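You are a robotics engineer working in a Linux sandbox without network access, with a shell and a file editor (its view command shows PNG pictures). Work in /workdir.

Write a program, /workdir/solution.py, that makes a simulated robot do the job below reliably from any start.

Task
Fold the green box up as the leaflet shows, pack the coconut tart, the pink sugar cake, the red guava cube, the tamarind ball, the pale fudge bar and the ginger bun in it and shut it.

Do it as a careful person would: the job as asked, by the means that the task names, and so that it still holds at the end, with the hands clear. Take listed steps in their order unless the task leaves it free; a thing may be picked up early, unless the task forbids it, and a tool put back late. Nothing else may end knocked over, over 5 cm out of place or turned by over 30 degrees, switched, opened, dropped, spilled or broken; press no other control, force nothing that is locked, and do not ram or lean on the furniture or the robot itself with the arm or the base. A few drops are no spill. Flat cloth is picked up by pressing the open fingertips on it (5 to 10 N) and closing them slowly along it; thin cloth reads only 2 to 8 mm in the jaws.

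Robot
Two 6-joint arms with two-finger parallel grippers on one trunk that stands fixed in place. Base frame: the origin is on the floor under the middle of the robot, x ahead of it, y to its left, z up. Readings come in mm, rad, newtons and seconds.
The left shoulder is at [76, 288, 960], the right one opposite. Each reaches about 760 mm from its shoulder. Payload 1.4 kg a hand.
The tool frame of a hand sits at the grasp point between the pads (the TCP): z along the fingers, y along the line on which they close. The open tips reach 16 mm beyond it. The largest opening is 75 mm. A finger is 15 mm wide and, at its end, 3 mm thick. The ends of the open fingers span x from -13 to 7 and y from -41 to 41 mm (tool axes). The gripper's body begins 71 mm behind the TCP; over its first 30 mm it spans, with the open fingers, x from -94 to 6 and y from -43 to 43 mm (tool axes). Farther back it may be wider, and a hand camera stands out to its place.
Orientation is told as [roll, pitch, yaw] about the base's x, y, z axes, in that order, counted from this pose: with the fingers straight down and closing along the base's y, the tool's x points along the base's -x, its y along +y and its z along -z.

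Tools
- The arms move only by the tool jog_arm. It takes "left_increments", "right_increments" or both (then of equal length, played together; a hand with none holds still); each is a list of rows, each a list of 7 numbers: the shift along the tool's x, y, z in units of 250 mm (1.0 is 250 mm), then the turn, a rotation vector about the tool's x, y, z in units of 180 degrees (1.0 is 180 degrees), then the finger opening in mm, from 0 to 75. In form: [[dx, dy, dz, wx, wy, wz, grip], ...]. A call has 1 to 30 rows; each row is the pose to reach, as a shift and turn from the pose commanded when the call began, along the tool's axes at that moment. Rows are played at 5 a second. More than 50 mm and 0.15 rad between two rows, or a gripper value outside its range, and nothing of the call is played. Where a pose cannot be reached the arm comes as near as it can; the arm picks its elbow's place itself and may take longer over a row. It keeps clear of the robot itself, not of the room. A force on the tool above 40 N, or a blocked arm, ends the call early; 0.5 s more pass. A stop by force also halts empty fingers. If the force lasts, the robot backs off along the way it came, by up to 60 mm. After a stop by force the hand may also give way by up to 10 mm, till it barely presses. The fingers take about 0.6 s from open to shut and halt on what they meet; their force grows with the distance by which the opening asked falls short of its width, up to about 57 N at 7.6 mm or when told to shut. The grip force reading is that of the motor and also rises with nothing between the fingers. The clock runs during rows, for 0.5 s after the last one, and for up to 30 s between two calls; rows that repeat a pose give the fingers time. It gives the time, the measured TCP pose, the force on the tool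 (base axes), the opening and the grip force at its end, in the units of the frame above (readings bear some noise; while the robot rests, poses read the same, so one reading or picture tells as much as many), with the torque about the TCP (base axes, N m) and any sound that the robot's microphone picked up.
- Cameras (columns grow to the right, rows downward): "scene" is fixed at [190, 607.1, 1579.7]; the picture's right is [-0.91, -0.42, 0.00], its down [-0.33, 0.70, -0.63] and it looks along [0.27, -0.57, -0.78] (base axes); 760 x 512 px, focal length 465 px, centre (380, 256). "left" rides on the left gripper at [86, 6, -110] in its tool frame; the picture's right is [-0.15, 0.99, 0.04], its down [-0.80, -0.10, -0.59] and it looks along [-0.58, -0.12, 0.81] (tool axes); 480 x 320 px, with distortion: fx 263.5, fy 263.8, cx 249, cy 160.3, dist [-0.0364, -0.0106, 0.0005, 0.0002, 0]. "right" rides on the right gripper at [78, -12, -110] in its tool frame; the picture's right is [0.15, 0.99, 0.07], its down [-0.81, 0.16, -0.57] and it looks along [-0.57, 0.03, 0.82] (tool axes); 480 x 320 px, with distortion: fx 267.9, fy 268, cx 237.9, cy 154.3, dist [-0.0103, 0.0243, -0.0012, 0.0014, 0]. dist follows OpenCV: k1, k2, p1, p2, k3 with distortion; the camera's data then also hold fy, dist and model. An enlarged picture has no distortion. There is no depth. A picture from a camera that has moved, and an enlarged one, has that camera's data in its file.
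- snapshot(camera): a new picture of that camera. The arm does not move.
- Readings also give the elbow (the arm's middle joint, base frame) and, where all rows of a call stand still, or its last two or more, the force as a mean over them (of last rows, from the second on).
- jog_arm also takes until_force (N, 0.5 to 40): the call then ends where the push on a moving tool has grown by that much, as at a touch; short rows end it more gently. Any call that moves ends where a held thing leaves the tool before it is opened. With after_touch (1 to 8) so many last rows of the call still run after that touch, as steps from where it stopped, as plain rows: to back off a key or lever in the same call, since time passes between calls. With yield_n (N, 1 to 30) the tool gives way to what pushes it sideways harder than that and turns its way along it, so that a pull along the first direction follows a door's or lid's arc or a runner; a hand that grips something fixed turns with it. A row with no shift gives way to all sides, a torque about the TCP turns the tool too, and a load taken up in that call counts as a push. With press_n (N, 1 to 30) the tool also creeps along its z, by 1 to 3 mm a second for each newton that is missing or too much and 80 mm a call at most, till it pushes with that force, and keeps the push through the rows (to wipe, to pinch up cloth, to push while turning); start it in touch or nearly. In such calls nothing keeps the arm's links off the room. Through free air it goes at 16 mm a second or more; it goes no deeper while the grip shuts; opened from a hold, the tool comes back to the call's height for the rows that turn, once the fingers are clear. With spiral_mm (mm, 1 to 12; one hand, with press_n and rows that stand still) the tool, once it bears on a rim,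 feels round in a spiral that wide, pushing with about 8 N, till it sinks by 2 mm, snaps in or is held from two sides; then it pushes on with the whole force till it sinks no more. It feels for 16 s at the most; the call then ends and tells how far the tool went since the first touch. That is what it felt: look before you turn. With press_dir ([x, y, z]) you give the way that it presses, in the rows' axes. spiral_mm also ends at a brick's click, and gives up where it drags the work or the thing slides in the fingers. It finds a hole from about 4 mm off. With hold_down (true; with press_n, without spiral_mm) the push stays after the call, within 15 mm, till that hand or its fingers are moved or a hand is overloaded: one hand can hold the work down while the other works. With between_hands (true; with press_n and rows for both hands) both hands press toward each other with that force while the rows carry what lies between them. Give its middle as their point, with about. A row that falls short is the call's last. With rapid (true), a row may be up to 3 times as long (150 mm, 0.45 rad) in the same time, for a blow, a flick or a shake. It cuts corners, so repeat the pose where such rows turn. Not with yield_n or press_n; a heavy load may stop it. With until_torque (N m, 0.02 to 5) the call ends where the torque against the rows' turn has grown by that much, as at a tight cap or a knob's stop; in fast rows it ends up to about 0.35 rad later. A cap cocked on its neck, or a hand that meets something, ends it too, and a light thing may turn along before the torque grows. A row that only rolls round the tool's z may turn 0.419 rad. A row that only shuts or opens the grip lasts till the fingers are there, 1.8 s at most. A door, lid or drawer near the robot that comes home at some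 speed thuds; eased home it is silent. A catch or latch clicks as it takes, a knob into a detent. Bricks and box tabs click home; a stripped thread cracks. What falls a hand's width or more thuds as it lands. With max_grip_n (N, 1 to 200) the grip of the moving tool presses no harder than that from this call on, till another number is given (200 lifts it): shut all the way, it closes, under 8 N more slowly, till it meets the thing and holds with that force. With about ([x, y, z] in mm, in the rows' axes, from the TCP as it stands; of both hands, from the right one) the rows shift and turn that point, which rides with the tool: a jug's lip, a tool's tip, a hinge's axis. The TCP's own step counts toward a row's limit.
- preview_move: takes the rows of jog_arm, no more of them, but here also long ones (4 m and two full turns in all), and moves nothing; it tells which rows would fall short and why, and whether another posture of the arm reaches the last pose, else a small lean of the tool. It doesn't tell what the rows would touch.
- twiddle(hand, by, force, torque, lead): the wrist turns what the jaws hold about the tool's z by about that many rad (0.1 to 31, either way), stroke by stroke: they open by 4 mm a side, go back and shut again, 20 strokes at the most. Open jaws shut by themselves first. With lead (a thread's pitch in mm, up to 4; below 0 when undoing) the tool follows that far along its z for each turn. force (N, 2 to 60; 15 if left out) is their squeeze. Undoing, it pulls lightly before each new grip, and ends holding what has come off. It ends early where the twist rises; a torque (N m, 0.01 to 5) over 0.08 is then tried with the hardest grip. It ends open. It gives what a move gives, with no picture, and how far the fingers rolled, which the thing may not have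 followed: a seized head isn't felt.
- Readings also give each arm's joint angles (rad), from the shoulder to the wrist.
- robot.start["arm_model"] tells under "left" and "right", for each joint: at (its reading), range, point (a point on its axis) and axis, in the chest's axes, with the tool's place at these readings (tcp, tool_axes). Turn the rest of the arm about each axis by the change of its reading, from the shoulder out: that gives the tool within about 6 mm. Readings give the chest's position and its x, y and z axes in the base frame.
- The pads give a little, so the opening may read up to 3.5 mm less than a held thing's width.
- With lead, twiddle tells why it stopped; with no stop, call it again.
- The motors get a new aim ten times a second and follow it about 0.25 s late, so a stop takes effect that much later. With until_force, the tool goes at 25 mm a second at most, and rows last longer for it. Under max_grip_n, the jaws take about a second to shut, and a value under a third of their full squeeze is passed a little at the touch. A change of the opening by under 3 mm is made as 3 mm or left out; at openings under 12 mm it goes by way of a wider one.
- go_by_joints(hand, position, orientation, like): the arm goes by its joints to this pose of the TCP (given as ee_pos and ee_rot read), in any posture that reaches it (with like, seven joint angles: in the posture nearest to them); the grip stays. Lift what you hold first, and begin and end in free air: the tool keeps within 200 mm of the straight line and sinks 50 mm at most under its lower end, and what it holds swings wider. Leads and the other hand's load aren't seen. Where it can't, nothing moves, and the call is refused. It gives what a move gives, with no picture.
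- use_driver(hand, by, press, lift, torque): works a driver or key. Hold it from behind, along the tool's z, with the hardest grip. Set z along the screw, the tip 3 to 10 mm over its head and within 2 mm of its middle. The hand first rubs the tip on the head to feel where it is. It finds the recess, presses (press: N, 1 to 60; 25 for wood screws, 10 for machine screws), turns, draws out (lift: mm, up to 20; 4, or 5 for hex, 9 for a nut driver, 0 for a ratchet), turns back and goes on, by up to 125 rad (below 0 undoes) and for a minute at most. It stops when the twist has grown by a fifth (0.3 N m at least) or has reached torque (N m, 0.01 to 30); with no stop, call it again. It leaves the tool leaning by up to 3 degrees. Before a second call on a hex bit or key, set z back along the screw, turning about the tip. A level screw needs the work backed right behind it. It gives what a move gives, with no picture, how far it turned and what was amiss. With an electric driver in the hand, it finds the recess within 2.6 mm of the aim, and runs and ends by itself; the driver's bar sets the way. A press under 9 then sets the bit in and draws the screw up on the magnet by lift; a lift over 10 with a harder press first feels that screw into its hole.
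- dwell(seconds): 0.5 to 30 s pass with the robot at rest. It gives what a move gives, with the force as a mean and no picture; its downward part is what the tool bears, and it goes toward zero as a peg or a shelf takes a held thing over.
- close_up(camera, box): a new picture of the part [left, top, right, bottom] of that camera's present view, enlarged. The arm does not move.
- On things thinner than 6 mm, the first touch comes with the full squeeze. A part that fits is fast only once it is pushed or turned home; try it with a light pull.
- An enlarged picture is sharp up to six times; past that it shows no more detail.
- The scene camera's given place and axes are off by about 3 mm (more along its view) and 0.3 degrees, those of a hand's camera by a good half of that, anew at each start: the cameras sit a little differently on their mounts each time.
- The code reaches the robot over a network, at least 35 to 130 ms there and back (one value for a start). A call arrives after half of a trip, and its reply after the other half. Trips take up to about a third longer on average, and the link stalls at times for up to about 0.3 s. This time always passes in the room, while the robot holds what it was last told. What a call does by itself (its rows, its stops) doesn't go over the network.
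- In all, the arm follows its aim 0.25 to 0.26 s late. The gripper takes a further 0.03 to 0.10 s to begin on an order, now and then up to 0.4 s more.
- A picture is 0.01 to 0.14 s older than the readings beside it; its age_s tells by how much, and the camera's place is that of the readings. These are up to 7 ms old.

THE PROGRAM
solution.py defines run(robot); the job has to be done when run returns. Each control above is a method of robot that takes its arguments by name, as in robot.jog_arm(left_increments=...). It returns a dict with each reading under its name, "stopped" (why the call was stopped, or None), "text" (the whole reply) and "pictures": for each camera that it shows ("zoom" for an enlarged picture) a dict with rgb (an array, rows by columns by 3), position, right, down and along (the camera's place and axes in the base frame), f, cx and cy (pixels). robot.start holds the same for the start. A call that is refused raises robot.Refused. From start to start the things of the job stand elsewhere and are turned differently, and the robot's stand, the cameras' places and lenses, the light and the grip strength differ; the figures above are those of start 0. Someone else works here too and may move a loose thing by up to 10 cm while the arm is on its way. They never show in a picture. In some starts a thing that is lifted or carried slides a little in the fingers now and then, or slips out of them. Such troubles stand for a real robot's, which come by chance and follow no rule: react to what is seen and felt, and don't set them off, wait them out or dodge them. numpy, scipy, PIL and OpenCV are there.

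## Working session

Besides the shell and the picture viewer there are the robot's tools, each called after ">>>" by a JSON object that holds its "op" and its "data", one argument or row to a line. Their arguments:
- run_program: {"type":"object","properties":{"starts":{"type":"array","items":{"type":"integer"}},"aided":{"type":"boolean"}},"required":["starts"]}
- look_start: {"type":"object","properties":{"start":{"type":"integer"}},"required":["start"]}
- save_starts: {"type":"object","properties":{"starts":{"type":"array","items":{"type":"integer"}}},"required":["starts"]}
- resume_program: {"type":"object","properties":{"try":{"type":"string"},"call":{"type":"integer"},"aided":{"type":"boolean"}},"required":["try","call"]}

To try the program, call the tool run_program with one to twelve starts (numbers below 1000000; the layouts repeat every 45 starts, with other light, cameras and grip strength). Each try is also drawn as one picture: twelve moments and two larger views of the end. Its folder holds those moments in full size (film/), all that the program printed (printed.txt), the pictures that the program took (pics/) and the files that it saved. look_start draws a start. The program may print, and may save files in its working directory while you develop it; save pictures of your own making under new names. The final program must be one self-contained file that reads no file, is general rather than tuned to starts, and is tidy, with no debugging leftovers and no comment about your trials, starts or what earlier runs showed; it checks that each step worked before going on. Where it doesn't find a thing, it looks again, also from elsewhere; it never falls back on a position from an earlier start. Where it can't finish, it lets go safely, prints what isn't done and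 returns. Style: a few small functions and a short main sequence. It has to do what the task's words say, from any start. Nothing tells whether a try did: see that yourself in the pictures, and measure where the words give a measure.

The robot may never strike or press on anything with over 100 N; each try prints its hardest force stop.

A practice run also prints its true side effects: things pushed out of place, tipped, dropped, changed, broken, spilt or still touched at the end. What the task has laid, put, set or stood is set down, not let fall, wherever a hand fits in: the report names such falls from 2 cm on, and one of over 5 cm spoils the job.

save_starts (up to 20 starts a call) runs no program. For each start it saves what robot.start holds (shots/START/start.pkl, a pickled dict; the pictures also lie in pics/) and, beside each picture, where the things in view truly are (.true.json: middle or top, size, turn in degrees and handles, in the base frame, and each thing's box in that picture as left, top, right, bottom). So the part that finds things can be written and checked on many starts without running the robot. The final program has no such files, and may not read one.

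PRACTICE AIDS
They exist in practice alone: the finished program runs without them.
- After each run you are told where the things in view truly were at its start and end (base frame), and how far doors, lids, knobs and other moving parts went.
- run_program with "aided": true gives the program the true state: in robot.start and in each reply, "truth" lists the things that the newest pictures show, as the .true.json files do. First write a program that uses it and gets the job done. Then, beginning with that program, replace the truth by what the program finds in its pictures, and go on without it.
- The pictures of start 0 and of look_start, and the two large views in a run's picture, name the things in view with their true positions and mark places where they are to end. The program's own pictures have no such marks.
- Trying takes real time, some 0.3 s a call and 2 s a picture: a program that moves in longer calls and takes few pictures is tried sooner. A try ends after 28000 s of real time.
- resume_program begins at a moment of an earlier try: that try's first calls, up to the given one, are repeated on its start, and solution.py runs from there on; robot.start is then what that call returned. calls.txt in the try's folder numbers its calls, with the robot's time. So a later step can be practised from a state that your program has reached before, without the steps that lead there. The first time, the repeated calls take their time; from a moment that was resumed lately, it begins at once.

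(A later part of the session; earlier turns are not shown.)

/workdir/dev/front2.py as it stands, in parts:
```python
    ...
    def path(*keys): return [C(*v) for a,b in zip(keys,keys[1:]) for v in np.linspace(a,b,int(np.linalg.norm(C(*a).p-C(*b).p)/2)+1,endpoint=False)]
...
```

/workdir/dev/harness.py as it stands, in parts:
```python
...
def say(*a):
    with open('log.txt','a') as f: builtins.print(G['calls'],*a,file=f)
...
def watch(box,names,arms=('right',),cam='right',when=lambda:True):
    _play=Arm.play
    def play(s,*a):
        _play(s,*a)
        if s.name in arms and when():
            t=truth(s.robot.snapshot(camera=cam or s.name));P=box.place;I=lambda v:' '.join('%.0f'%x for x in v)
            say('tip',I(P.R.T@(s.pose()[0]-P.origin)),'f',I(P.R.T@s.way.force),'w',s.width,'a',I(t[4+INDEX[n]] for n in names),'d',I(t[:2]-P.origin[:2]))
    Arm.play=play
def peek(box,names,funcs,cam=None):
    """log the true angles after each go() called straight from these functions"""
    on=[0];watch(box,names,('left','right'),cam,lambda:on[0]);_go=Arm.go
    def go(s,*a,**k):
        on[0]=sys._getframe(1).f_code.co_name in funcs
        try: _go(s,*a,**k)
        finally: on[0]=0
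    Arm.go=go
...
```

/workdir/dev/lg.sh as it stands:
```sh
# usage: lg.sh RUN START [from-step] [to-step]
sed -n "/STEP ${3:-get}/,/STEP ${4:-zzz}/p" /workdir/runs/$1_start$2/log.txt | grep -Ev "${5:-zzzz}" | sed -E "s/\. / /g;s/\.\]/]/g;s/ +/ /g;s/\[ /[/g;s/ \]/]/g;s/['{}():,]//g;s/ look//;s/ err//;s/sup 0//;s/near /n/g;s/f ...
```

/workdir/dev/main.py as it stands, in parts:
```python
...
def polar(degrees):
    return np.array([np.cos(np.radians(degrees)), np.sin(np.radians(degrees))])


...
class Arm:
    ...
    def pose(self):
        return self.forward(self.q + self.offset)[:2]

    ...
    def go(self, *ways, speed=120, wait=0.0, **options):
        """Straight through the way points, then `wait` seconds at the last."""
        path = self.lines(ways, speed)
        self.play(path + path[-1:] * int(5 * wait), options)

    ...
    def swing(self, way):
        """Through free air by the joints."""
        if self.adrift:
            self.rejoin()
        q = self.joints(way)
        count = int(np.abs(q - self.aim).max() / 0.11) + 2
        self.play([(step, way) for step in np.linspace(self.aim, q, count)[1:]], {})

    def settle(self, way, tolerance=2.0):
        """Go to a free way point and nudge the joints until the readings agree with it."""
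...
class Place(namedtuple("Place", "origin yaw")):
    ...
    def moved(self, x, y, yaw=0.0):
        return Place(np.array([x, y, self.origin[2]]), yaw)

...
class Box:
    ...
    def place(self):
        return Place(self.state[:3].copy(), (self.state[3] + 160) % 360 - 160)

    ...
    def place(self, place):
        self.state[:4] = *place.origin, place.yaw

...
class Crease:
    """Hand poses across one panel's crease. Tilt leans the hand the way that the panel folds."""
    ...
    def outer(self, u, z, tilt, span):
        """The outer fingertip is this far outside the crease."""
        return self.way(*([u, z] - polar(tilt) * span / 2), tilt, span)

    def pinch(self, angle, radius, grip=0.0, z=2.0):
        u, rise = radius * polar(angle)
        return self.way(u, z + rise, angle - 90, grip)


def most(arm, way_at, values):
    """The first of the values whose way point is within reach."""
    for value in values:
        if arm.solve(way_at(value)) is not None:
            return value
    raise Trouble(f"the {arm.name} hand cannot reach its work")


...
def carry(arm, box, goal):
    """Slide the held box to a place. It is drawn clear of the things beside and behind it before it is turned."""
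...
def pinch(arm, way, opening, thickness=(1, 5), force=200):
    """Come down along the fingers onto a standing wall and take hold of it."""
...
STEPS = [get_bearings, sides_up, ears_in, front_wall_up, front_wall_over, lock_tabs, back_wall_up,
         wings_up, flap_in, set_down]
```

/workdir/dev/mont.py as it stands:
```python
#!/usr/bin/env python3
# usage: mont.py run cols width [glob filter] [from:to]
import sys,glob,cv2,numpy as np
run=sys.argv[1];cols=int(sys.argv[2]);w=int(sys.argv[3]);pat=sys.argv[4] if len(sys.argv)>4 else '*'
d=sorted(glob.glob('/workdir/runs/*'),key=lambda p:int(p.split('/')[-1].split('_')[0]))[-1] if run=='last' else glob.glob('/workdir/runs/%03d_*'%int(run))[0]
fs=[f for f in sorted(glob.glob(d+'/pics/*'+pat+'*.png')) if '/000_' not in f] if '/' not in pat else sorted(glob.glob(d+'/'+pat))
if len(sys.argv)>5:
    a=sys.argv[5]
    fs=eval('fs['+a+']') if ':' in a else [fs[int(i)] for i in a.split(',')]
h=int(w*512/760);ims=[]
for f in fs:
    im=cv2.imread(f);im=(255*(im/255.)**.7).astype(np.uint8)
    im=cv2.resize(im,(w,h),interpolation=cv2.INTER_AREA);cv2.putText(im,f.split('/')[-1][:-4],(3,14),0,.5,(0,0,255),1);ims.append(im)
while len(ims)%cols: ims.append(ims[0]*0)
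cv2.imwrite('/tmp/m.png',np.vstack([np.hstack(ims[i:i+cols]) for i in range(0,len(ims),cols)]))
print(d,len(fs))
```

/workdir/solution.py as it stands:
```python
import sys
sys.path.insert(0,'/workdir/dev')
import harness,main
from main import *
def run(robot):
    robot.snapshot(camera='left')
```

>>> {"op": "run_program", "data": {
  "starts": [3,14],
  "aided": true
}}

```text
start 3: the program ran to its end; ended at 0 s after 1 calls; force stops 0; side effects: none; picture: runs/110_start3/film.png
truly, at the start (base frame, mm): green box middle [376.0, 155.0, 751.0], turned 4.0 degrees; coconut tart middle [526.0, -44.0, 764.0], turned 29.0 degrees; green box inside top [376.0, 157.0, 752.0], turned 4.0 degrees; pink sugar cake middle [627.0, -163.0, 764.0], turned 77.0 degrees; red guava cube middle [493.0, -156.0, 766.0], turned 115.0 degrees; tamarind ball middle [541.0, -110.0, 767.0], turned 178.0 degrees; pale fudge bar middle [462.0, -115.0, 764.0], turned 30.0 degrees; ginger bun middle [564.0, -185.0, 764.0], turned 91.0 degrees; green box left side middle [248.0, 146.0, 751.0], turned to 0.0 degrees (shut 90.0, open 0.0); green box left front ear middle [256.0, 41.0, 751.0], turned to 0.0 degrees (shut 90.0, open 0.0); green box front wall middle [383.0, 52.0, 751.0], turned to -0.0 degrees (shut 90.0, open 0.0); green box wall top middle [385.0, 27.0, 751.0], turned to -0.0 degrees (shut 90.0, open 0.0); green box left back ear middle [241.0, 248.0, 751.0], turned to 0.0 degrees (shut 90.0, open 0.0); green box inner wall middle [387.0, 3.0, 751.0], turned to 0.0 degrees (shut 90.0, open 0.0); green box back wall middle [368.0, 258.0, 751.0], turned to -0.0 degrees (shut 90.0, open 0.0); baking tray middle [535.0, -133.0, 753.0], turned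 42.0 degrees
truly, at the end (base frame, mm): green box middle [376.0, 155.0, 751.0], turned 4.0 degrees; coconut tart middle [526.0, -44.0, 764.0], turned 29.0 degrees; green box inside top [376.0, 157.0, 752.0], turned 4.0 degrees; pink sugar cake middle [627.0, -163.0, 764.0], turned 77.0 degrees; red guava cube middle [493.0, -156.0, 766.0], turned 115.0 degrees; tamarind ball middle [541.0, -110.0, 767.0], turned 178.0 degrees; pale fudge bar middle [462.0, -115.0, 764.0], turned 30.0 degrees; ginger bun middle [564.0, -185.0, 764.0], turned 91.0 degrees; green box left side middle [248.0, 146.0, 751.0], turned to 0.0 degrees (shut 90.0, open 0.0); green box left front ear middle [256.0, 41.0, 751.0], turned to 0.0 degrees (shut 90.0, open 0.0); green box front wall middle [383.0, 52.0, 751.0], turned to -0.0 degrees (shut 90.0, open 0.0); green box wall top middle [385.0, 27.0, 751.0], turned to -0.0 degrees (shut 90.0, open 0.0); green box left back ear middle [241.0, 248.0, 751.0], turned to 0.0 degrees (shut 90.0, open 0.0); green box back wall middle [368.0, 258.0, 751.0], turned to -0.0 degrees (shut 90.0, open 0.0); green box inner wall middle [387.0, 3.0, 751.0], turned to 0.0 degrees (shut 90.0, open 0.0); baking tray middle [535.0, -133.0, 753.0], turned 42.0 degrees
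truly, parts that move: green box left side turns from 90 (shut) to 0 (open) degrees: 0 at the start, 0 to 0 on the way, 0 at the end; green box left front ear turns from 90 (shut) to 0 (open) degrees: 0 at the start, 0 to 0 on the way, 0 at the end; green box front wall turns from 90 (shut) to 0 (open) degrees: -0 at the start, -0 to -0 on the way, -0 at the end; green box wall top turns from 90 (shut) to 0 (open) degrees: -0 at the start, -0 to -0 on the way, -0 at the end; green box left back ear turns from 90 (shut) to 0 (open) degrees: 0 at the start, 0 to 0 on the way, 0 at the end; green box inner wall turns from 90 (shut) to 0 (open) degrees: 0 at the start, 0 to 0 on the way, 0 at the end; green box back wall turns from 90 (shut) to 0 (open) degrees: -0 at the start, -0 to -0 on the way, -0 at the end

start 14: the program ran to its end; ended at 0 s after 1 calls; force stops 0; side effects: none; picture: runs/110_start14/film.png
truly, at the start (base frame, mm): green box middle [464.0, 297.0, 737.0], turned -10.0 degrees; coconut tart middle [483.0, -5.0, 750.0], turned -5.0 degrees; green box inside top [464.0, 299.0, 738.0], turned -10.0 degrees; pink sugar cake middle [421.0, -9.0, 751.0], turned -67.0 degrees; red guava cube middle [515.0, -72.0, 753.0], turned 156.0 degrees; tamarind ball middle [467.0, -114.0, 755.0], turned -103.0 degrees; pale fudge bar middle [563.0, -117.0, 750.0], turned 143.0 degrees; ginger bun middle [507.0, -195.0, 752.0], turned 134.0 degrees; green box left front ear middle [319.0, 217.0, 737.0], turned to 0.0 degrees (shut 90.0, open 0.0); green box wall top middle [441.0, 171.0, 737.0], turned to -0.0 degrees (shut 90.0, open 0.0); green box inner wall middle [436.0, 147.0, 737.0], turned to 0.0 degrees (shut 90.0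, open 0.0); green box front wall middle [445.0, 196.0, 737.0], turned to -0.0 degrees (shut 90.0, open 0.0); green box left side middle [338.0, 321.0, 737.0], turned to 0.0 degrees (shut 90.0, open 0.0); green box right front ear middle [571.0, 171.0, 737.0], turned to 0.0 degrees (shut 90.0, open 0.0); green box left back ear middle [356.0, 421.0, 737.0], turned to 0.0 degrees (shut 90.0, open 0.0); green box back wall middle [482.0, 399.0, 737.0], turned to -0.0 degrees (shut 90.0, open 0.0)
truly, at the end (base frame, mm): green box middle [464.0, 297.0, 737.0], turned -10.0 degrees; coconut tart middle [483.0, -5.0, 750.0], turned -5.0 degrees; green box inside top [464.0, 299.0, 738.0], turned -10.0 degrees; pink sugar cake middle [421.0, -9.0, 751.0], turned -67.0 degrees; red guava cube middle [515.0, -72.0, 753.0], turned 156.0 degrees; tamarind ball middle [467.0, -114.0, 755.0], turned -103.0 degrees; pale fudge bar middle [563.0, -117.0, 750.0], turned 143.0 degrees; ginger bun middle [507.0, -195.0, 752.0], turned 134.0 degrees; green box left front ear middle [319.0, 217.0, 737.0], turned to 0.0 degrees (shut 90.0, open 0.0); green box wall top middle [441.0, 171.0, 737.0], turned to -0.0 degrees (shut 90.0, open 0.0); green box inner wall middle [436.0, 147.0, 737.0], turned to 0.0 degrees (shut 90.0, open 0.0); green box front wall middle [445.0, 196.0, 737.0], turned to -0.0 degrees (shut 90.0, open 0.0); green box left side middle [338.0, 321.0, 737.0], turned to 0.0 degrees (shut 90.0, open 0.0); green box right front ear middle [571.0, 171.0, 737.0], turned to 0.0 degrees (shut 90.0, open 0.0); green box left back ear middle [356.0, 421.0, 737.0], turned to 0.0 degrees (shut 90.0, open 0.0); green box back wall middle [482.0, 399.0, 737.0], turned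 to -0.0 degrees (shut 90.0, open 0.0)
truly, parts that move: green box left front ear turns from 90 (shut) to 0 (open) degrees: 0 at the start, 0 to 0 on the way, 0 at the end; green box wall top turns from 90 (shut) to 0 (open) degrees: -0 at the start, -0 to -0 on the way, -0 at the end; green box inner wall turns from 90 (shut) to 0 (open) degrees: 0 at the start, 0 to 0 on the way, 0 at the end; green box front wall turns from 90 (shut) to 0 (open) degrees: -0 at the start, -0 to -0 on the way, -0 at the end; green box left side turns from 90 (shut) to 0 (open) degrees: 0 at the start, 0 to 0 on the way, 0 at the end; green box right front ear turns from 90 (shut) to 0 (open) degrees: 0 at the start, 0 to 0 on the way, 0 at the end; green box left back ear turns from 90 (shut) to 0 (open) degrees: 0 at the start, 0 to 0 on the way, 0 at the end; green box back wall turns from 90 (shut) to 0 (open) degrees: -0 at the start, -0 to -0 on the way, -0 at the end
```

```bash
cd /workdir && cat > dev/lq.sh <<'E'
for d in /workdir/runs/$1_start*; do s=${d##*start}; echo "== $s"; sh /workdir/dev/lg.sh $1 $s ${2:-sides} ${3:-zzz} "\{'[a-z ]*(side|wing|flap)': \((-?[0-9]|1[0-7]), |pinch w [12]"; done; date
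E
sh dev/lq.sh 110
```

```text
== 14

== 3

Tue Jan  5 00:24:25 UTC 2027sed: can't read /workdir/runs/110_start14/log.txt: No such file or directory
sed: can't read /workdir/runs/110_start3/log.txt: No such file or directory
```

```bash
cd /workdir && cat > dev/full.py <<'E'
import sys
sys.path.insert(0,'/workdir/dev')
import harness,main
from main import *
def spy(L,R,box): harness.peek(box,('front','top','inner'),('front_wall_over','lock_tabs'))
def run(robot): harness.go(robot,steps=[spy]+STEPS,fix=True,tries=2)
E
cp dev/full.py solution.py
```

```text
(no output)
```

>>> {"op": "run_program", "data": {
  "starts": [3,14],
  "aided": true
}}

```text
start 3: the program ran to its end; ended at 902 s after 444 calls; force stops 1, the hardest at 40 N; side effects: none; picture: runs/111_start3/film.png
truly, at the start (base frame, mm): green box middle [376.0, 155.0, 751.0], turned 4.0 degrees; coconut tart middle [526.0, -44.0, 764.0], turned 29.0 degrees; green box inside top [376.0, 157.0, 752.0], turned 4.0 degrees; pink sugar cake middle [627.0, -163.0, 764.0], turned 77.0 degrees; red guava cube middle [493.0, -156.0, 766.0], turned 115.0 degrees; tamarind ball middle [541.0, -110.0, 767.0], turned 178.0 degrees; pale fudge bar middle [462.0, -115.0, 764.0], turned 30.0 degrees; ginger bun middle [564.0, -185.0, 764.0], turned 91.0 degrees; green box left side middle [248.0, 146.0, 751.0], turned to 0.0 degrees (shut 90.0, open 0.0); green box left front ear middle [256.0, 41.0, 751.0], turned to 0.0 degrees (shut 90.0, open 0.0); green box front wall middle [383.0, 52.0, 751.0], turned to -0.0 degrees (shut 90.0, open 0.0); green box wall top middle [385.0, 27.0, 751.0], turned to -0.0 degrees (shut 90.0, open 0.0); green box left back ear middle [241.0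, 248.0, 751.0], turned to 0.0 degrees (shut 90.0, open 0.0); green box inner wall middle [387.0, 3.0, 751.0], turned to 0.0 degrees (shut 90.0, open 0.0); green box back wall middle [368.0, 258.0, 751.0], turned to -0.0 degrees (shut 90.0, open 0.0); baking tray middle [535.0, -133.0, 753.0], turned 42.0 degrees
truly, at the end (base frame, mm): green box middle [391.0, 400.0, 751.0], turned 0.0 degrees; coconut tart middle [526.0, -44.0, 764.0], turned 29.0 degrees; green box inside top [391.0, 402.0, 753.0], turned 0.0 degrees; pink sugar cake middle [627.0, -163.0, 764.0], turned 77.0 degrees; red guava cube middle [493.0, -156.0, 766.0], turned 115.0 degrees; tamarind ball middle [541.0, -110.0, 767.0], turned 178.0 degrees; pale fudge bar middle [462.0, -115.0, 764.0], turned 30.0 degrees; ginger bun middle [564.0, -185.0, 764.0], turned 91.0 degrees; green box inner wall middle [390.0, 300.0, 806.0], turned to 16.5 degrees (shut 90.0, open 0.0); green box wall top middle [390.0, 289.0, 785.0], turned to 57.3 degrees (shut 90.0, open 0.0); green box front wall middle [390.0, 303.0, 766.0], turned to 44.8 degrees (shut 90.0, open 0.0); green box left front ear middle [307.0, 320.0, 777.0], turned to 85.6 degrees (shut 90.0, open 0.0); green box right front ear middle [470.0, 320.0, 773.0], turned to 86.4 degrees (shut 90.0, open 0.0); green box left side middle [281.0, 401.0, 772.0], turned to 80.1 degrees (shut 90.0, open 0.0); green box right side middle [497.0, 400.0, 773.0], turned to 89.6 degrees (shut 90.0, open 0.0); green box left back ear middle [305.0, 480.0, 776.0], turned to 87.5 degrees (shut 90.0, open 0.0)
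truly, parts that move: green box left side turns from 90 (shut) to 0 (open) degrees: 0 at the start, 0 to 134.1 on the way, 80.1 at the end; green box left front ear turns from 90 (shut) to 0 (open) degrees: 0 at the start, -0.8 to 150.1 on the way, 85.6 at the end; green box front wall turns from 90 (shut) to 0 (open) degrees: -0 at the start, -2.1 to 90.8 on the way, 44.8 at the end; green box wall top turns from 90 (shut) to 0 (open) degrees: -0 at the start, -0.1 to 98.3 on the way, 57.3 at the end; green box left back ear turns from 90 (shut) to 0 (open) degrees: 0 at the start, 0 to 88.1 on the way, 87.5 at the end; green box inner wall turns from 90 (shut) to 0 (open) degrees: 0 at the start, 0 to 32.6 on the way, 16.5 at the end; green box back wall turns from 90 (shut) to 0 (open) degrees: -0 at the start, -0.9 to 11 on the way, -0 at the end; green box right side turns from 90 (shut) to 0 (open) degrees: 0 at the start, 0 to 152.3 on the way, 89.6 at the end
FAILED lock_tabs

start 14: the program ran to its end; ended at 553 s after 263 calls; force stops 0; side effects: none; picture: runs/111_start14/film.png
truly, at the start (base frame, mm): green box middle [464.0, 297.0, 737.0], turned -10.0 degrees; coconut tart middle [483.0, -5.0, 750.0], turned -5.0 degrees; green box inside top [464.0, 299.0, 738.0], turned -10.0 degrees; pink sugar cake middle [421.0, -9.0, 751.0], turned -67.0 degrees; red guava cube middle [515.0, -72.0, 753.0], turned 156.0 degrees; tamarind ball middle [467.0, -114.0, 755.0], turned -103.0 degrees; pale fudge bar middle [563.0, -117.0, 750.0], turned 143.0 degrees; ginger bun middle [507.0, -195.0, 752.0], turned 134.0 degrees; green box left front ear middle [319.0, 217.0, 737.0], turned to 0.0 degrees (shut 90.0, open 0.0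); green box wall top middle [441.0, 171.0, 737.0], turned to -0.0 degrees (shut 90.0, open 0.0); green box inner wall middle [436.0, 147.0, 737.0], turned to 0.0 degrees (shut 90.0, open 0.0); green box front wall middle [445.0, 196.0, 737.0], turned to -0.0 degrees (shut 90.0, open 0.0); green box left side middle [338.0, 321.0, 737.0], turned to 0.0 degrees (shut 90.0, open 0.0); green box right front ear middle [571.0, 171.0, 737.0], turned to 0.0 degrees (shut 90.0, open 0.0); green box left back ear middle [356.0, 421.0, 737.0], turned to 0.0 degrees (shut 90.0, open 0.0); green box back wall middle [482.0, 399.0, 737.0], turned to -0.0 degrees (shut 90.0, open 0.0)
truly, at the end (base frame, mm): green box middle [354.0, 283.0, 737.0], turned 0.0 degrees; coconut tart middle [483.0, -5.0, 750.0], turned -5.0 degrees; green box inside top [354.0, 285.0, 738.0], turned 0.0 degrees; pink sugar cake middle [421.0, -9.0, 751.0], turned -67.0 degrees; red guava cube middle [515.0, -72.0, 753.0], turned 156.0 degrees; tamarind ball middle [467.0, -114.0, 755.0], turned -103.0 degrees; pale fudge bar middle [563.0, -117.0, 750.0], turned 143.0 degrees; ginger bun middle [507.0, -195.0, 752.0], turned 134.0 degrees; green box right side middle [480.0, 283.0, 746.0], turned to 26.1 degrees (shut 90.0, open 0.0); green box right back ear middle [479.0, 386.0, 747.0], turned to 1.0 degrees (shut 90.0, open 0.0); green box right front ear middle [479.0, 178.0, 746.0], turned to 0.0 degrees (shut 90.0, open 0.0); green box back wall middle [354.0, 387.0, 737.0], turned to -0.0 degrees (shut 90.0, open 0.0); green box front wall middle [354.0, 180.0, 737.0], turned to 0.0 degrees (shut 90.0, open 0.0); green box right lid wing middle [472.0, 487.0, 737.0], turned to 0.8 degrees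 (shut 90.0, open 0.0); green box wall top middle [354.0, 155.0, 737.0], turned to -0.0 degrees (shut 90.0, open 0.0); green box inner wall middle [354.0, 131.0, 737.0], turned to 0.0 degrees (shut 90.0, open 0.0)
truly, parts that move: green box left front ear turns from 90 (shut) to 0 (open) degrees: 0 at the start, -7.8 to 0 on the way, -0.9 at the end; green box wall top turns from 90 (shut) to 0 (open) degrees: -0 at the start, -0 to -0 on the way, -0 at the end; green box inner wall turns from 90 (shut) to 0 (open) degrees: 0 at the start, 0 to 0 on the way, 0 at the end; green box front wall turns from 90 (shut) to 0 (open) degrees: -0 at the start, -0 to 0.2 on the way, 0 at the end; green box left side turns from 90 (shut) to 0 (open) degrees: 0 at the start, 0 to 139.7 on the way, 82.9 at the end; green box right front ear turns from 90 (shut) to 0 (open) degrees: 0 at the start, 0 to 0.1 on the way, 0 at the end; green box left back ear turns from 90 (shut) to 0 (open) degrees: 0 at the start, -8.2 to 0 on the way, -0.9 at the end; green box back wall turns from 90 (shut) to 0 (open) degrees: -0 at the start, -0.1 to 1.2 on the way, -0 at the end
FAILED sides_up
```

```bash
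cd /workdir && sh dev/lq.sh 111
```

```text
== 14
73 STEP sides_up t 154.1|120 [457 308 350] [2.7 -0.5 -0.4] .79 nside 19 18 |127 catch w 4.1 e [17 1 12]|139 [383 279 1] [-0.1 -1.1 -0.2] .82 nside 77 77 |143 catch w 2.0 e [2 -0 1]|154 [383 283 1] [0.5 -0.8 -0.4] .82 nside 83 83 |214 catch w 0.0 e [2 -0 -1]|214 !! sides_up the fingers missed the panel|222 [379 290 -0] [13.6 0.6 -0.4] .82 nside 82 83 fside 15 13 |222 FIXED|233 [372 288 0] [3.9 -0.1 0] .82 fside 18 16 |244 [374 288 0] [4.1 -0.2 0.2] .83 fside 18 17 |253 [376 288 0] [3.5 -0.3 0.2] .83 fside 20 18 |257 catch w 6.4 e [1 -0 2]|257 !! sides_up the fingers missed the panel|
== 3
81 STEP sides_up t 185.7|90 [394 257 4] [7.1 11.5 0.3] .77  |90 FIXED|97 [401 269 5] [5.4 2.5 0.3] .79  |138 [391 267 5] [-0.1 1.6 0.4] .68 nside 18 18 |147 catch w 2.5 e [13 -5 9]|158 [383 280 0] [-1.2 1.5 0.4] .71 nside 76 75 |162 catch w 2.1 e [3 -0 3]|173 [382 282 0] [-1.2 1.7 0.3] .71 nside 81 80 |215 [386 281 1] [-0.5 1.1 0.5] .77 fside 18 16 |225 [389 281 1] [1 1.1 0.5] .74 fside 19 18 |230 catch w 3.9 e [1 0 4]|242 [357 285 0] [-1.3 0.8 0] .76 fside 30 29 |248 catch w 2.8 e [1 -1 5]|264 [400 279 -1] [0.1 5.5 -0.6] .67 fside 93 90 ffront ear 0 -23 fback ear 0 -23 |264 FIXED|264 STEP ears_in t 565.4|275 [388 278 0] [1.4 2.8 0.1] .76  |304 [389 277 -1] [0.7 2.7 0.3] .80 nfront ear 89 89 nback ear 88 88 |334 [388 278 -0] [1.3 2.7 -0.4] .83 ffront ear 86 87 fback ear 85 86 |334 STEP front_wall_up t 723.4|350 follow w 0.0 e [-2 -1 0] f [0 3 1]|358 [388 282 1] [3 -1 -0.8] .80 front 35 35 |358 STEP front_wall_over t 766.0|364 tip -106 54 20 f 0 0 -15 w 2.1 a 35 1 1 d 2 -1|385 follow w 40.0 e [1 -0 -6] f [-1 4 -5]|389 tip -54 -69 1 f 0 0 -19 w 39.8 a 90 98 33 d 1 -0|391 tip -56 -129 91 w 65.1 a 52 57 16 d 1 -0|394 tip -106 56 23 w 2.1 a 52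 57 16 d 1 1|398 [387 283 1] [-1.6 0.3 0.2] .85 front 52 52 top 44 57 inner 33 16 nside 80 80 fside 92 90 |398 FIXED|398 STEP lock_tabs t 824.0|404 tip 1 -90 28 f 0 0 -3 w 0.0 a 28 64 16 d 2 30|406 tip -3 -82 13 f 0 0 -5 w 0.0 a 40 58 16 d 1 37|408 tip -10 -78 -1 f 0 0 -18 w 0.0 a 41 57 16 d 0 45|410 tip -10 -78 -1 f 0 0 -18 w 0.0 a 38 70 17 d 3 51|412 tip -11 -80 -0 f 0 0 -10 w 0.0 a 41 57 16 d 3 51|414 tip -11 -79 -1 f 0 0 -20 w 0.0 a 41 57 16 d 3 51|416 tip -11 -77 -1 f 0 0 -20 w 0.0 a 38 79 19 d 4 56|418 tip -2 -77 11 w 0.0 a 43 57 16 d 5 56|420 tip 0 -78 13 w 12.0 a 43 57 16 d 5 56|422 tip 0 -78 13 w 45.3 a 43 57 16 d 4 65|426 [389 283 1] [-4 -65 1] .01 front 52 44 top 57 57 inner 62 16 NOLOOK|426 FIXED|426 !! lock_tabs the tabs do not hold|435 tip 1 -90 25 f 0 0 -3 w 0.0 a 26 66 17 d 2 30|437 tip -2 -85 12 f 0 0 -5 w 0.0 a 38 59 17 d 1 35|438 !! lock_tabs stopped in row 4 left hand the force on the tool passed its limit at 40 N |
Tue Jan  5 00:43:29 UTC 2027
```

```bash
cd /workdir && ls runs/111_start14/at*.pkl | tr '\n' ' ' | sed 's/runs.111_start14.//g'; sh dev/lg.sh 111 14 sides | cut -d'|' -f12-20; sed -n '/^def catch/,/^def inspect/p' src/e_fold.py
```

```text
at109.pkl at120.pkl at139.pkl at154.pkl at156.pkl at167.pkl at177.pkl at187.pkl at197.pkl at209.pkl at222.pkl at224.pkl at233.pkl at244.pkl at253.pkl at75.pkl at77.pkl at87.pkl at97.pkl 156 [385 285 1] [1.9 1.1 -0.1] .79 fside 0 1 |167 [387 285 1] [3.4 0.5 -0.3] .87 fside 6 6 |177 [390 284 1] [2.9 -0.4 -0.2] .86 fside 10 10 |187 [393 284 1] [3.7 -0.5 0] .84 fside 13 12 |197 [395 284 1] [3.4 0.6 0.2] .83 fside 15 15 |209 [398 284 1] [3.8 1 0.3] .83 fside 17 16 |214 catch w 0.0 e [2 -0 -1]|214 !! sides_up the fingers missed the panel|222 [379 290 -0] [13.6 0.6 -0.4] .82 nside 82 83 fside 15 13 
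def catch(arm, crease, rest):
    """Take a raised panel by its faces. Gives the radius at which it is held."""
    edge, top = crease.width * polar(rest)
    tilt = most(arm, lambda t: crease.outer(edge + 20, 4, t - 3, 50), range(int(np.clip(rest - 60, -25, 0)), 10, 3))
    z = max(0, 4 + 30 * polar(tilt)[1], top - 30)
    low, held = crease.outer(max(edge - 7, 7), z, tilt, 13), crease.pinch(90 + tilt, crease.width - top + z - 4)
    arm.swing(crease.outer(edge + 20, top + 35, tilt, 55))
    arm.settle(crease.outer(edge + 16, z + 8, tilt, 55))
    arm.go(crease.outer(edge + 12, z, tilt, 50), crease.outer(max(edge, 14), z, tilt, 32),
           low._replace(p=0.75 * low.p + 0.25 * held.p), speed=35)
    arm.go(held, speed=999, wait=0.8, max_grip_n=200)
    if not 1 < arm.width < 5:
        raise Trouble("the fingers missed the panel")
    return (arm.pose()[0][2] - crease.place.origin[2] - 2) / polar(tilt)[0]


def inspect(arm, box, name):
```

```bash
cd /workdir && cat > solution.py <<'E'
import sys
sys.path.insert(0,'/workdir/dev')
import harness,main
from main import *
def test(arm,R,box):
    harness.watch(box,('far side','base'),('left',),'left')
    crease,rest=Crease(box.place,'far side'),box['far side']
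    edge, top = crease.width * polar(rest)
    tilt = most(arm, lambda t: crease.outer(edge + 20, 4, t - 3, 50), range(int(np.clip(rest - 60, -25, 0)), 10, 3))
    z = max(0, 4 + 30 * polar(tilt)[1], top - 30);harness.say(tilt,z)
    low, held = crease.outer(max(edge - 7, 7), z, tilt, 13), crease.pinch(90 + tilt, crease.width - top + z - 4)
    arm.swing(crease.outer(edge + 20, top + 35, tilt, 55))
    arm.settle(crease.outer(edge + 16, z + 8, tilt, 55))
    for w in (crease.outer(edge + 12, z, tilt, 50), crease.outer(max(edge, 14), z, tilt, 32),low._replace(p=0.75 * low.p + 0.25 * held.p)): arm.go(w,speed=35)
    arm.go(held, speed=999, wait=0.8, max_grip_n=200)
def run(robot): harness.go(robot,'sides_up',at=209,steps=[test],fix=True,tries=1)
E
```

```text
(no output)
```

>>> {"op": "resume_program", "data": {
  "try": "111_start14",
  "call": 209,
  "aided": true
}}

```text
start 14: the program ran to its end; ended at 457 s after 14 calls; force stops 0; side effects: none; picture: runs/112_start14/film.png
truly, at the start (base frame, mm): green box middle [464.0, 297.0, 737.0], turned -10.0 degrees; coconut tart middle [483.0, -5.0, 750.0], turned -5.0 degrees; green box inside top [464.0, 299.0, 738.0], turned -10.0 degrees; pink sugar cake middle [421.0, -9.0, 751.0], turned -67.0 degrees; red guava cube middle [515.0, -72.0, 753.0], turned 156.0 degrees; tamarind ball middle [467.0, -114.0, 755.0], turned -103.0 degrees; pale fudge bar middle [563.0, -117.0, 750.0], turned 143.0 degrees; ginger bun middle [507.0, -195.0, 752.0], turned 134.0 degrees; green box left front ear middle [319.0, 217.0, 737.0], turned to 0.0 degrees (shut 90.0, open 0.0); green box wall top middle [441.0, 171.0, 737.0], turned to -0.0 degrees (shut 90.0, open 0.0); green box inner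 wall middle [436.0, 147.0, 737.0], turned to 0.0 degrees (shut 90.0, open 0.0); green box front wall middle [445.0, 196.0, 737.0], turned to -0.0 degrees (shut 90.0, open 0.0); green box left side middle [338.0, 321.0, 737.0], turned to 0.0 degrees (shut 90.0, open 0.0); green box right front ear middle [571.0, 171.0, 737.0], turned to 0.0 degrees (shut 90.0, open 0.0); green box left back ear middle [356.0, 421.0, 737.0], turned to 0.0 degrees (shut 90.0, open 0.0); green box back wall middle [482.0, 399.0, 737.0], turned to -0.0 degrees (shut 90.0, open 0.0)
truly, at the end (base frame, mm): green box middle [381.0, 278.0, 737.0], turned 1.0 degrees; coconut tart middle [483.0, -5.0, 750.0], turned -5.0 degrees; green box inside top [381.0, 279.0, 738.0], turned 1.0 degrees; pink sugar cake middle [421.0, -9.0, 751.0], turned -67.0 degrees; red guava cube middle [515.0, -72.0, 753.0], turned 156.0 degrees; tamarind ball middle [467.0, -114.0, 755.0], turned -103.0 degrees; pale fudge bar middle [563.0, -117.0, 750.0], turned 143.0 degrees; ginger bun middle [507.0, -195.0, 752.0], turned 134.0 degrees; green box right side middle [509.0, 280.0, 742.0], turned to 13.3 degrees (shut 90.0, open 0.0); green box right back ear middle [506.0, 383.0, 742.0], turned to 1.0 degrees (shut 90.0, open 0.0); green box right front ear middle [511.0, 175.0, 742.0], turned to 0.0 degrees (shut 90.0, open 0.0); green box back wall middle [379.0, 381.0, 737.0], turned to -0.0 degrees (shut 90.0, open 0.0); green box front wall middle [383.0, 174.0, 737.0], turned to 0.0 degrees (shut 90.0, open 0.0); green box right lid wing middle [495.0, 484.0, 737.0], turned to 0.8 degrees (shut 90.0, open 0.0); green box wall top middle [384.0, 149.0, 737.0], turned to -0.0 degrees (shut 90.0, open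 0.0); green box inner wall middle [384.0, 125.0, 737.0], turned to 0.0 degrees (shut 90.0, open 0.0)
truly, parts that move: green box left front ear turns from 90 (shut) to 0 (open) degrees: 0 at the start, -7.8 to 0 on the way, -0.9 at the end; green box wall top turns from 90 (shut) to 0 (open) degrees: -0 at the start, -0 to -0 on the way, -0 at the end; green box inner wall turns from 90 (shut) to 0 (open) degrees: 0 at the start, 0 to 0 on the way, 0 at the end; green box front wall turns from 90 (shut) to 0 (open) degrees: -0 at the start, -0 to 0.1 on the way, 0 at the end; green box left side turns from 90 (shut) to 0 (open) degrees: 0 at the start, 0 to 139.7 on the way, 83.2 at the end; green box right front ear turns from 90 (shut) to 0 (open) degrees: 0 at the start, 0 to 0.1 on the way, 0 at the end; green box left back ear turns from 90 (shut) to 0 (open) degrees: 0 at the start, -8.2 to 0 on the way, -1 at the end; green box back wall turns from 90 (shut) to 0 (open) degrees: -0 at the start, -0.1 to 1.2 on the way, -0 at the end
```

```bash
cd /workdir && sh dev/lg.sh 112 14 test; python3 dev/mont.py 112 3 480 left -6:
```

```text
209 STEP test t 447.0|209 -7 0.34391969784557563|211 tip 144 17 52 w 55.1 a 16 0 d -4 -1|213 tip 137 18 15 w 55.1 a 16 0 d -4 -1|215 tip 136 18 12 w 55.1 a 16 0 d -4 -1|217 tip 135 18 4 w 49.0 a 16 0 d -4 -1|219 tip 135 19 5 w 32.5 a 14 0 d -1 -1|221 tip 136 20 9 w 13.6 a 12 0 d -7 1|223 tip 111 19 26 w 0.0 a 13 0 d -18 1|223 END|
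/workdir/runs/112_start14 6
```

View /tmp/m.png

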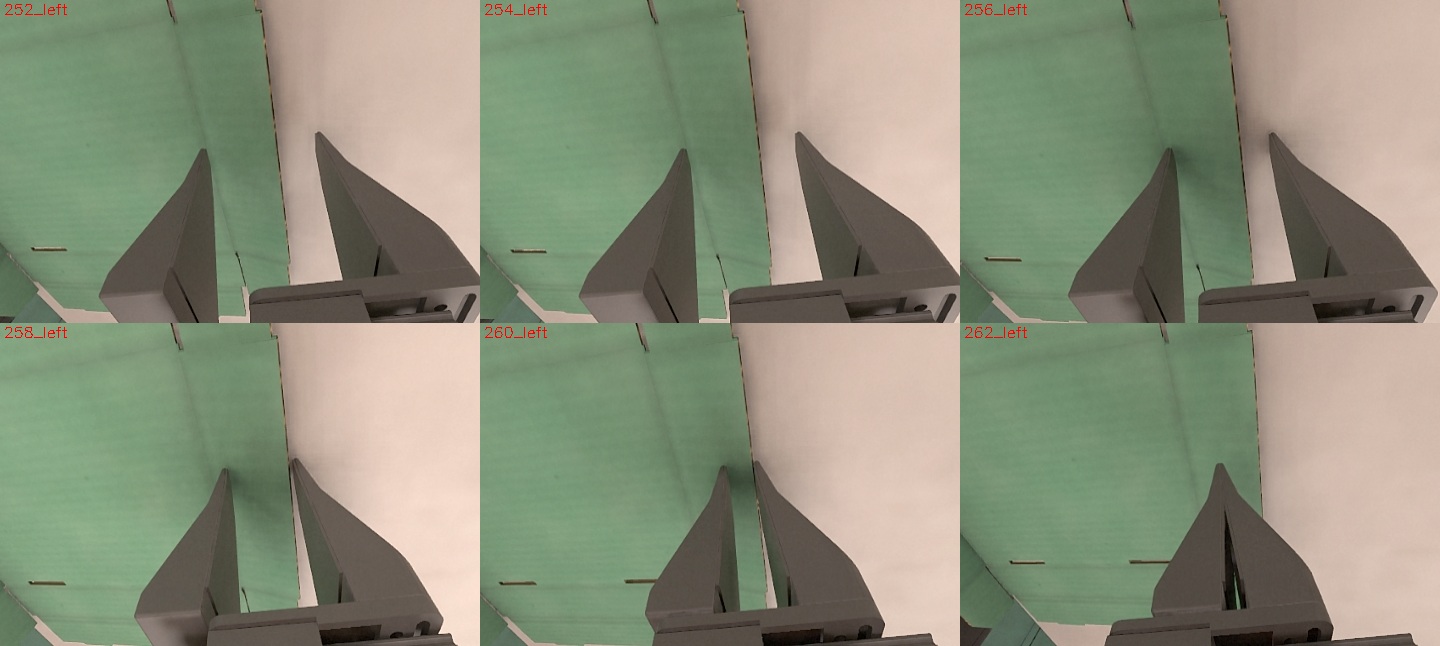

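```bash
cd /workdir && cat > solution.py <<'E'
import sys
sys.path.insert(0,'/workdir/dev')
import harness,main
from main import *
def test(arm,R,box):
    harness.watch(box,('far side','base'),('left',),'left')
    crease,rest=Crease(box.place,'far side'),box['far side']
    edge, top = crease.width * polar(rest)
    tilt = most(arm, lambda t: crease.outer(edge + 20, 4, t - 3, 50), range(int(np.clip(rest - 60, -25, 0)), 10, 3))
    z = max(0, 4 + 30 * polar(tilt)[1], top - 30);harness.say(tilt,z)
    low, held = crease.outer(max(edge - 7, 7), z, tilt, 13), crease.pinch(90 + tilt, crease.width - top + z - 4)
    arm.swing(crease.outer(edge + 20, top + 35, tilt, 55))
    arm.settle(crease.outer(edge + 16, z + 8, tilt, 55))
    for w in (crease.outer(edge + 8, z, tilt, 48), crease.outer(max(edge-2, 14), z, tilt, 32)._replace(force=-9*Z),crease.outer(max(edge-4, 14), z+2, tilt, 22)._replace(force=-9*Z),low._replace(p=0.75 * low.p + 0.25 * held.p,force=-6*Z)): arm.go(w,speed=35,max_grip_n=200)
    arm.go(held, speed=999, wait=0.8, max_grip_n=200)
    r=(arm.pose()[0][2] - crease.place.origin[2] - 2) / polar(tilt)[0]
    arm.go(crease.pinch(90,r),speed=80)
    carry(arm,box,box.place.moved(393,280))
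def run(robot): harness.go(robot,'sides_up',at=209,steps=[test],fix=True,tries=1)
E
```

```text
(no output)
```

>>> {"op": "resume_program", "data": {
  "try": "111_start14",
  "call": 209,
  "aided": true
}}

```text
start 14: the program ran to its end; ended at 460 s after 20 calls; force stops 0; side effects: sweet box right side is still touched; picture: runs/113_start14/film.png
truly, at the start (base frame, mm): green box middle [464.0, 297.0, 737.0], turned -10.0 degrees; coconut tart middle [483.0, -5.0, 750.0], turned -5.0 degrees; green box inside top [464.0, 299.0, 738.0], turned -10.0 degrees; pink sugar cake middle [421.0, -9.0, 751.0], turned -67.0 degrees; red guava cube middle [515.0, -72.0, 753.0], turned 156.0 degrees; tamarind ball middle [467.0, -114.0, 755.0], turned -103.0 degrees; pale fudge bar middle [563.0, -117.0, 750.0], turned 143.0 degrees; ginger bun middle [507.0, -195.0, 752.0], turned 134.0 degrees; green box left front ear middle [319.0, 217.0, 737.0], turned to 0.0 degrees (shut 90.0, open 0.0); green box wall top middle [441.0, 171.0, 737.0], turned to -0.0 degrees (shut 90.0, open 0.0); green box inner wall middle [436.0, 147.0, 737.0], turned to 0.0 degrees (shut 90.0, open 0.0); green box front wall middle [445.0, 196.0, 737.0], turned to -0.0 degrees (shut 90.0, open 0.0); green box left side middle [338.0, 321.0, 737.0], turned to 0.0 degrees (shut 90.0, open 0.0); green box right front ear middle [571.0, 171.0, 737.0], turned to 0.0 degrees (shut 90.0, open 0.0); green box left back ear middle [356.0, 421.0, 737.0], turned to 0.0 degrees (shut 90.0, open 0.0); green box back wall middle [482.0, 399.0, 737.0], turned to -0.0 degrees (shut 90.0, open 0.0)
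truly, at the end (base frame, mm): green box middle [388.0, 279.0, 737.0], turned 1.0 degrees; coconut tart middle [483.0, -5.0, 750.0], turned -5.0 degrees; green box inside top [388.0, 281.0, 738.0], turned 1.0 degrees; pink sugar cake middle [421.0, -9.0, 751.0], turned -67.0 degrees; red guava cube middle [515.0, -72.0, 753.0], turned 156.0 degrees; tamarind ball middle [467.0, -114.0, 755.0], turned -103.0 degrees; pale fudge bar middle [563.0, -117.0, 750.0], turned 143.0 degrees; ginger bun middle [507.0, -195.0, 752.0], turned 134.0 degrees; green box right side middle [495.0, 281.0, 759.0], turned to 88.2 degrees (shut 90.0, open 0.0); green box right back ear middle [493.0, 383.0, 758.0], turned to 1.1 degrees (shut 90.0, open 0.0); green box right front ear middle [497.0, 175.0, 758.0], turned to 0.1 degrees (shut 90.0, open 0.0); green box back wall middle [387.0, 382.0, 737.0], turned to -0.0 degrees (shut 90.0, open 0.0); green box front wall middle [390.0, 176.0, 737.0], turned to 0.1 degrees (shut 90.0, open 0.0); green box wall top middle [390.0, 151.0, 737.0], turned to 0.0 degrees (shut 90.0, open 0.0); green box right lid wing middle [504.0, 485.0, 737.0], turned to 0.8 degrees (shut 90.0, open 0.0); green box inner wall middle [391.0, 127.0, 737.0], turned to 0.0 degrees (shut 90.0, open 0.0)
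truly, parts that move: green box left front ear turns from 90 (shut) to 0 (open) degrees: 0 at the start, 0 to 0 on the way, 0 at the end; green box wall top turns from 90 (shut) to 0 (open) degrees: -0 at the start, -0 to -0 on the way, 0 at the end; green box inner wall turns from 90 (shut) to 0 (open) degrees: 0 at the start, 0 to 0 on the way, 0 at the end; green box front wall turns from 90 (shut) to 0 (open) degrees: -0 at the start, -0 to 0.1 on the way, 0.1 at the end; green box left side turns from 90 (shut) to 0 (open) degrees: 0 at the start, 0 to 83.2 on the way, 83.2 at the end; green box right front ear turns from 90 (shut) to 0 (open) degrees: 0 at the start, 0 to 0.1 on the way, 0.1 at the end; green box left back ear turns from 90 (shut) to 0 (open) degrees: 0 at the start, 0 to 0 on the way, 0 at the end; green box back wall turns from 90 (shut) to 0 (open) degrees: -0 at the start, -0 to -0 on the way, -0 at the end
```

```bash
cd /workdir && sh dev/lg.sh 113 14 test; python3 dev/mont.py 113 3 400 left -7:-1
```

```text
209 STEP test t 447.0|209 -7 0.34391969784557563|211 tip 144 17 52 w 55.1 a 16 0 d -4 -1|213 tip 137 18 15 w 55.1 a 16 0 d -4 -1|215 tip 136 18 12 w 55.1 a 16 0 d -4 -1|217 tip 132 18 5 w 48.4 a 16 0 d -4 -1|219 tip 131 17 1 f 0 0 -9 w 32.8 a 12 0 d -1 -1|221 tip 132 17 4 f 0 0 -9 w 23.2 a 18 0 d -3 0|223 tip 135 17 11 f 0 0 -6 w 17.1 a 26 0 d -3 0|225 tip 111 19 36 w 2.3 a 80 0 d -4 1|227 tip 101 21 37 w 2.0 a 87 0 d -10 4|229 tip 99 17 37 w 2.0 a 88 0 d -11 2|229 END|
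/workdir/runs/113_start14 6
```

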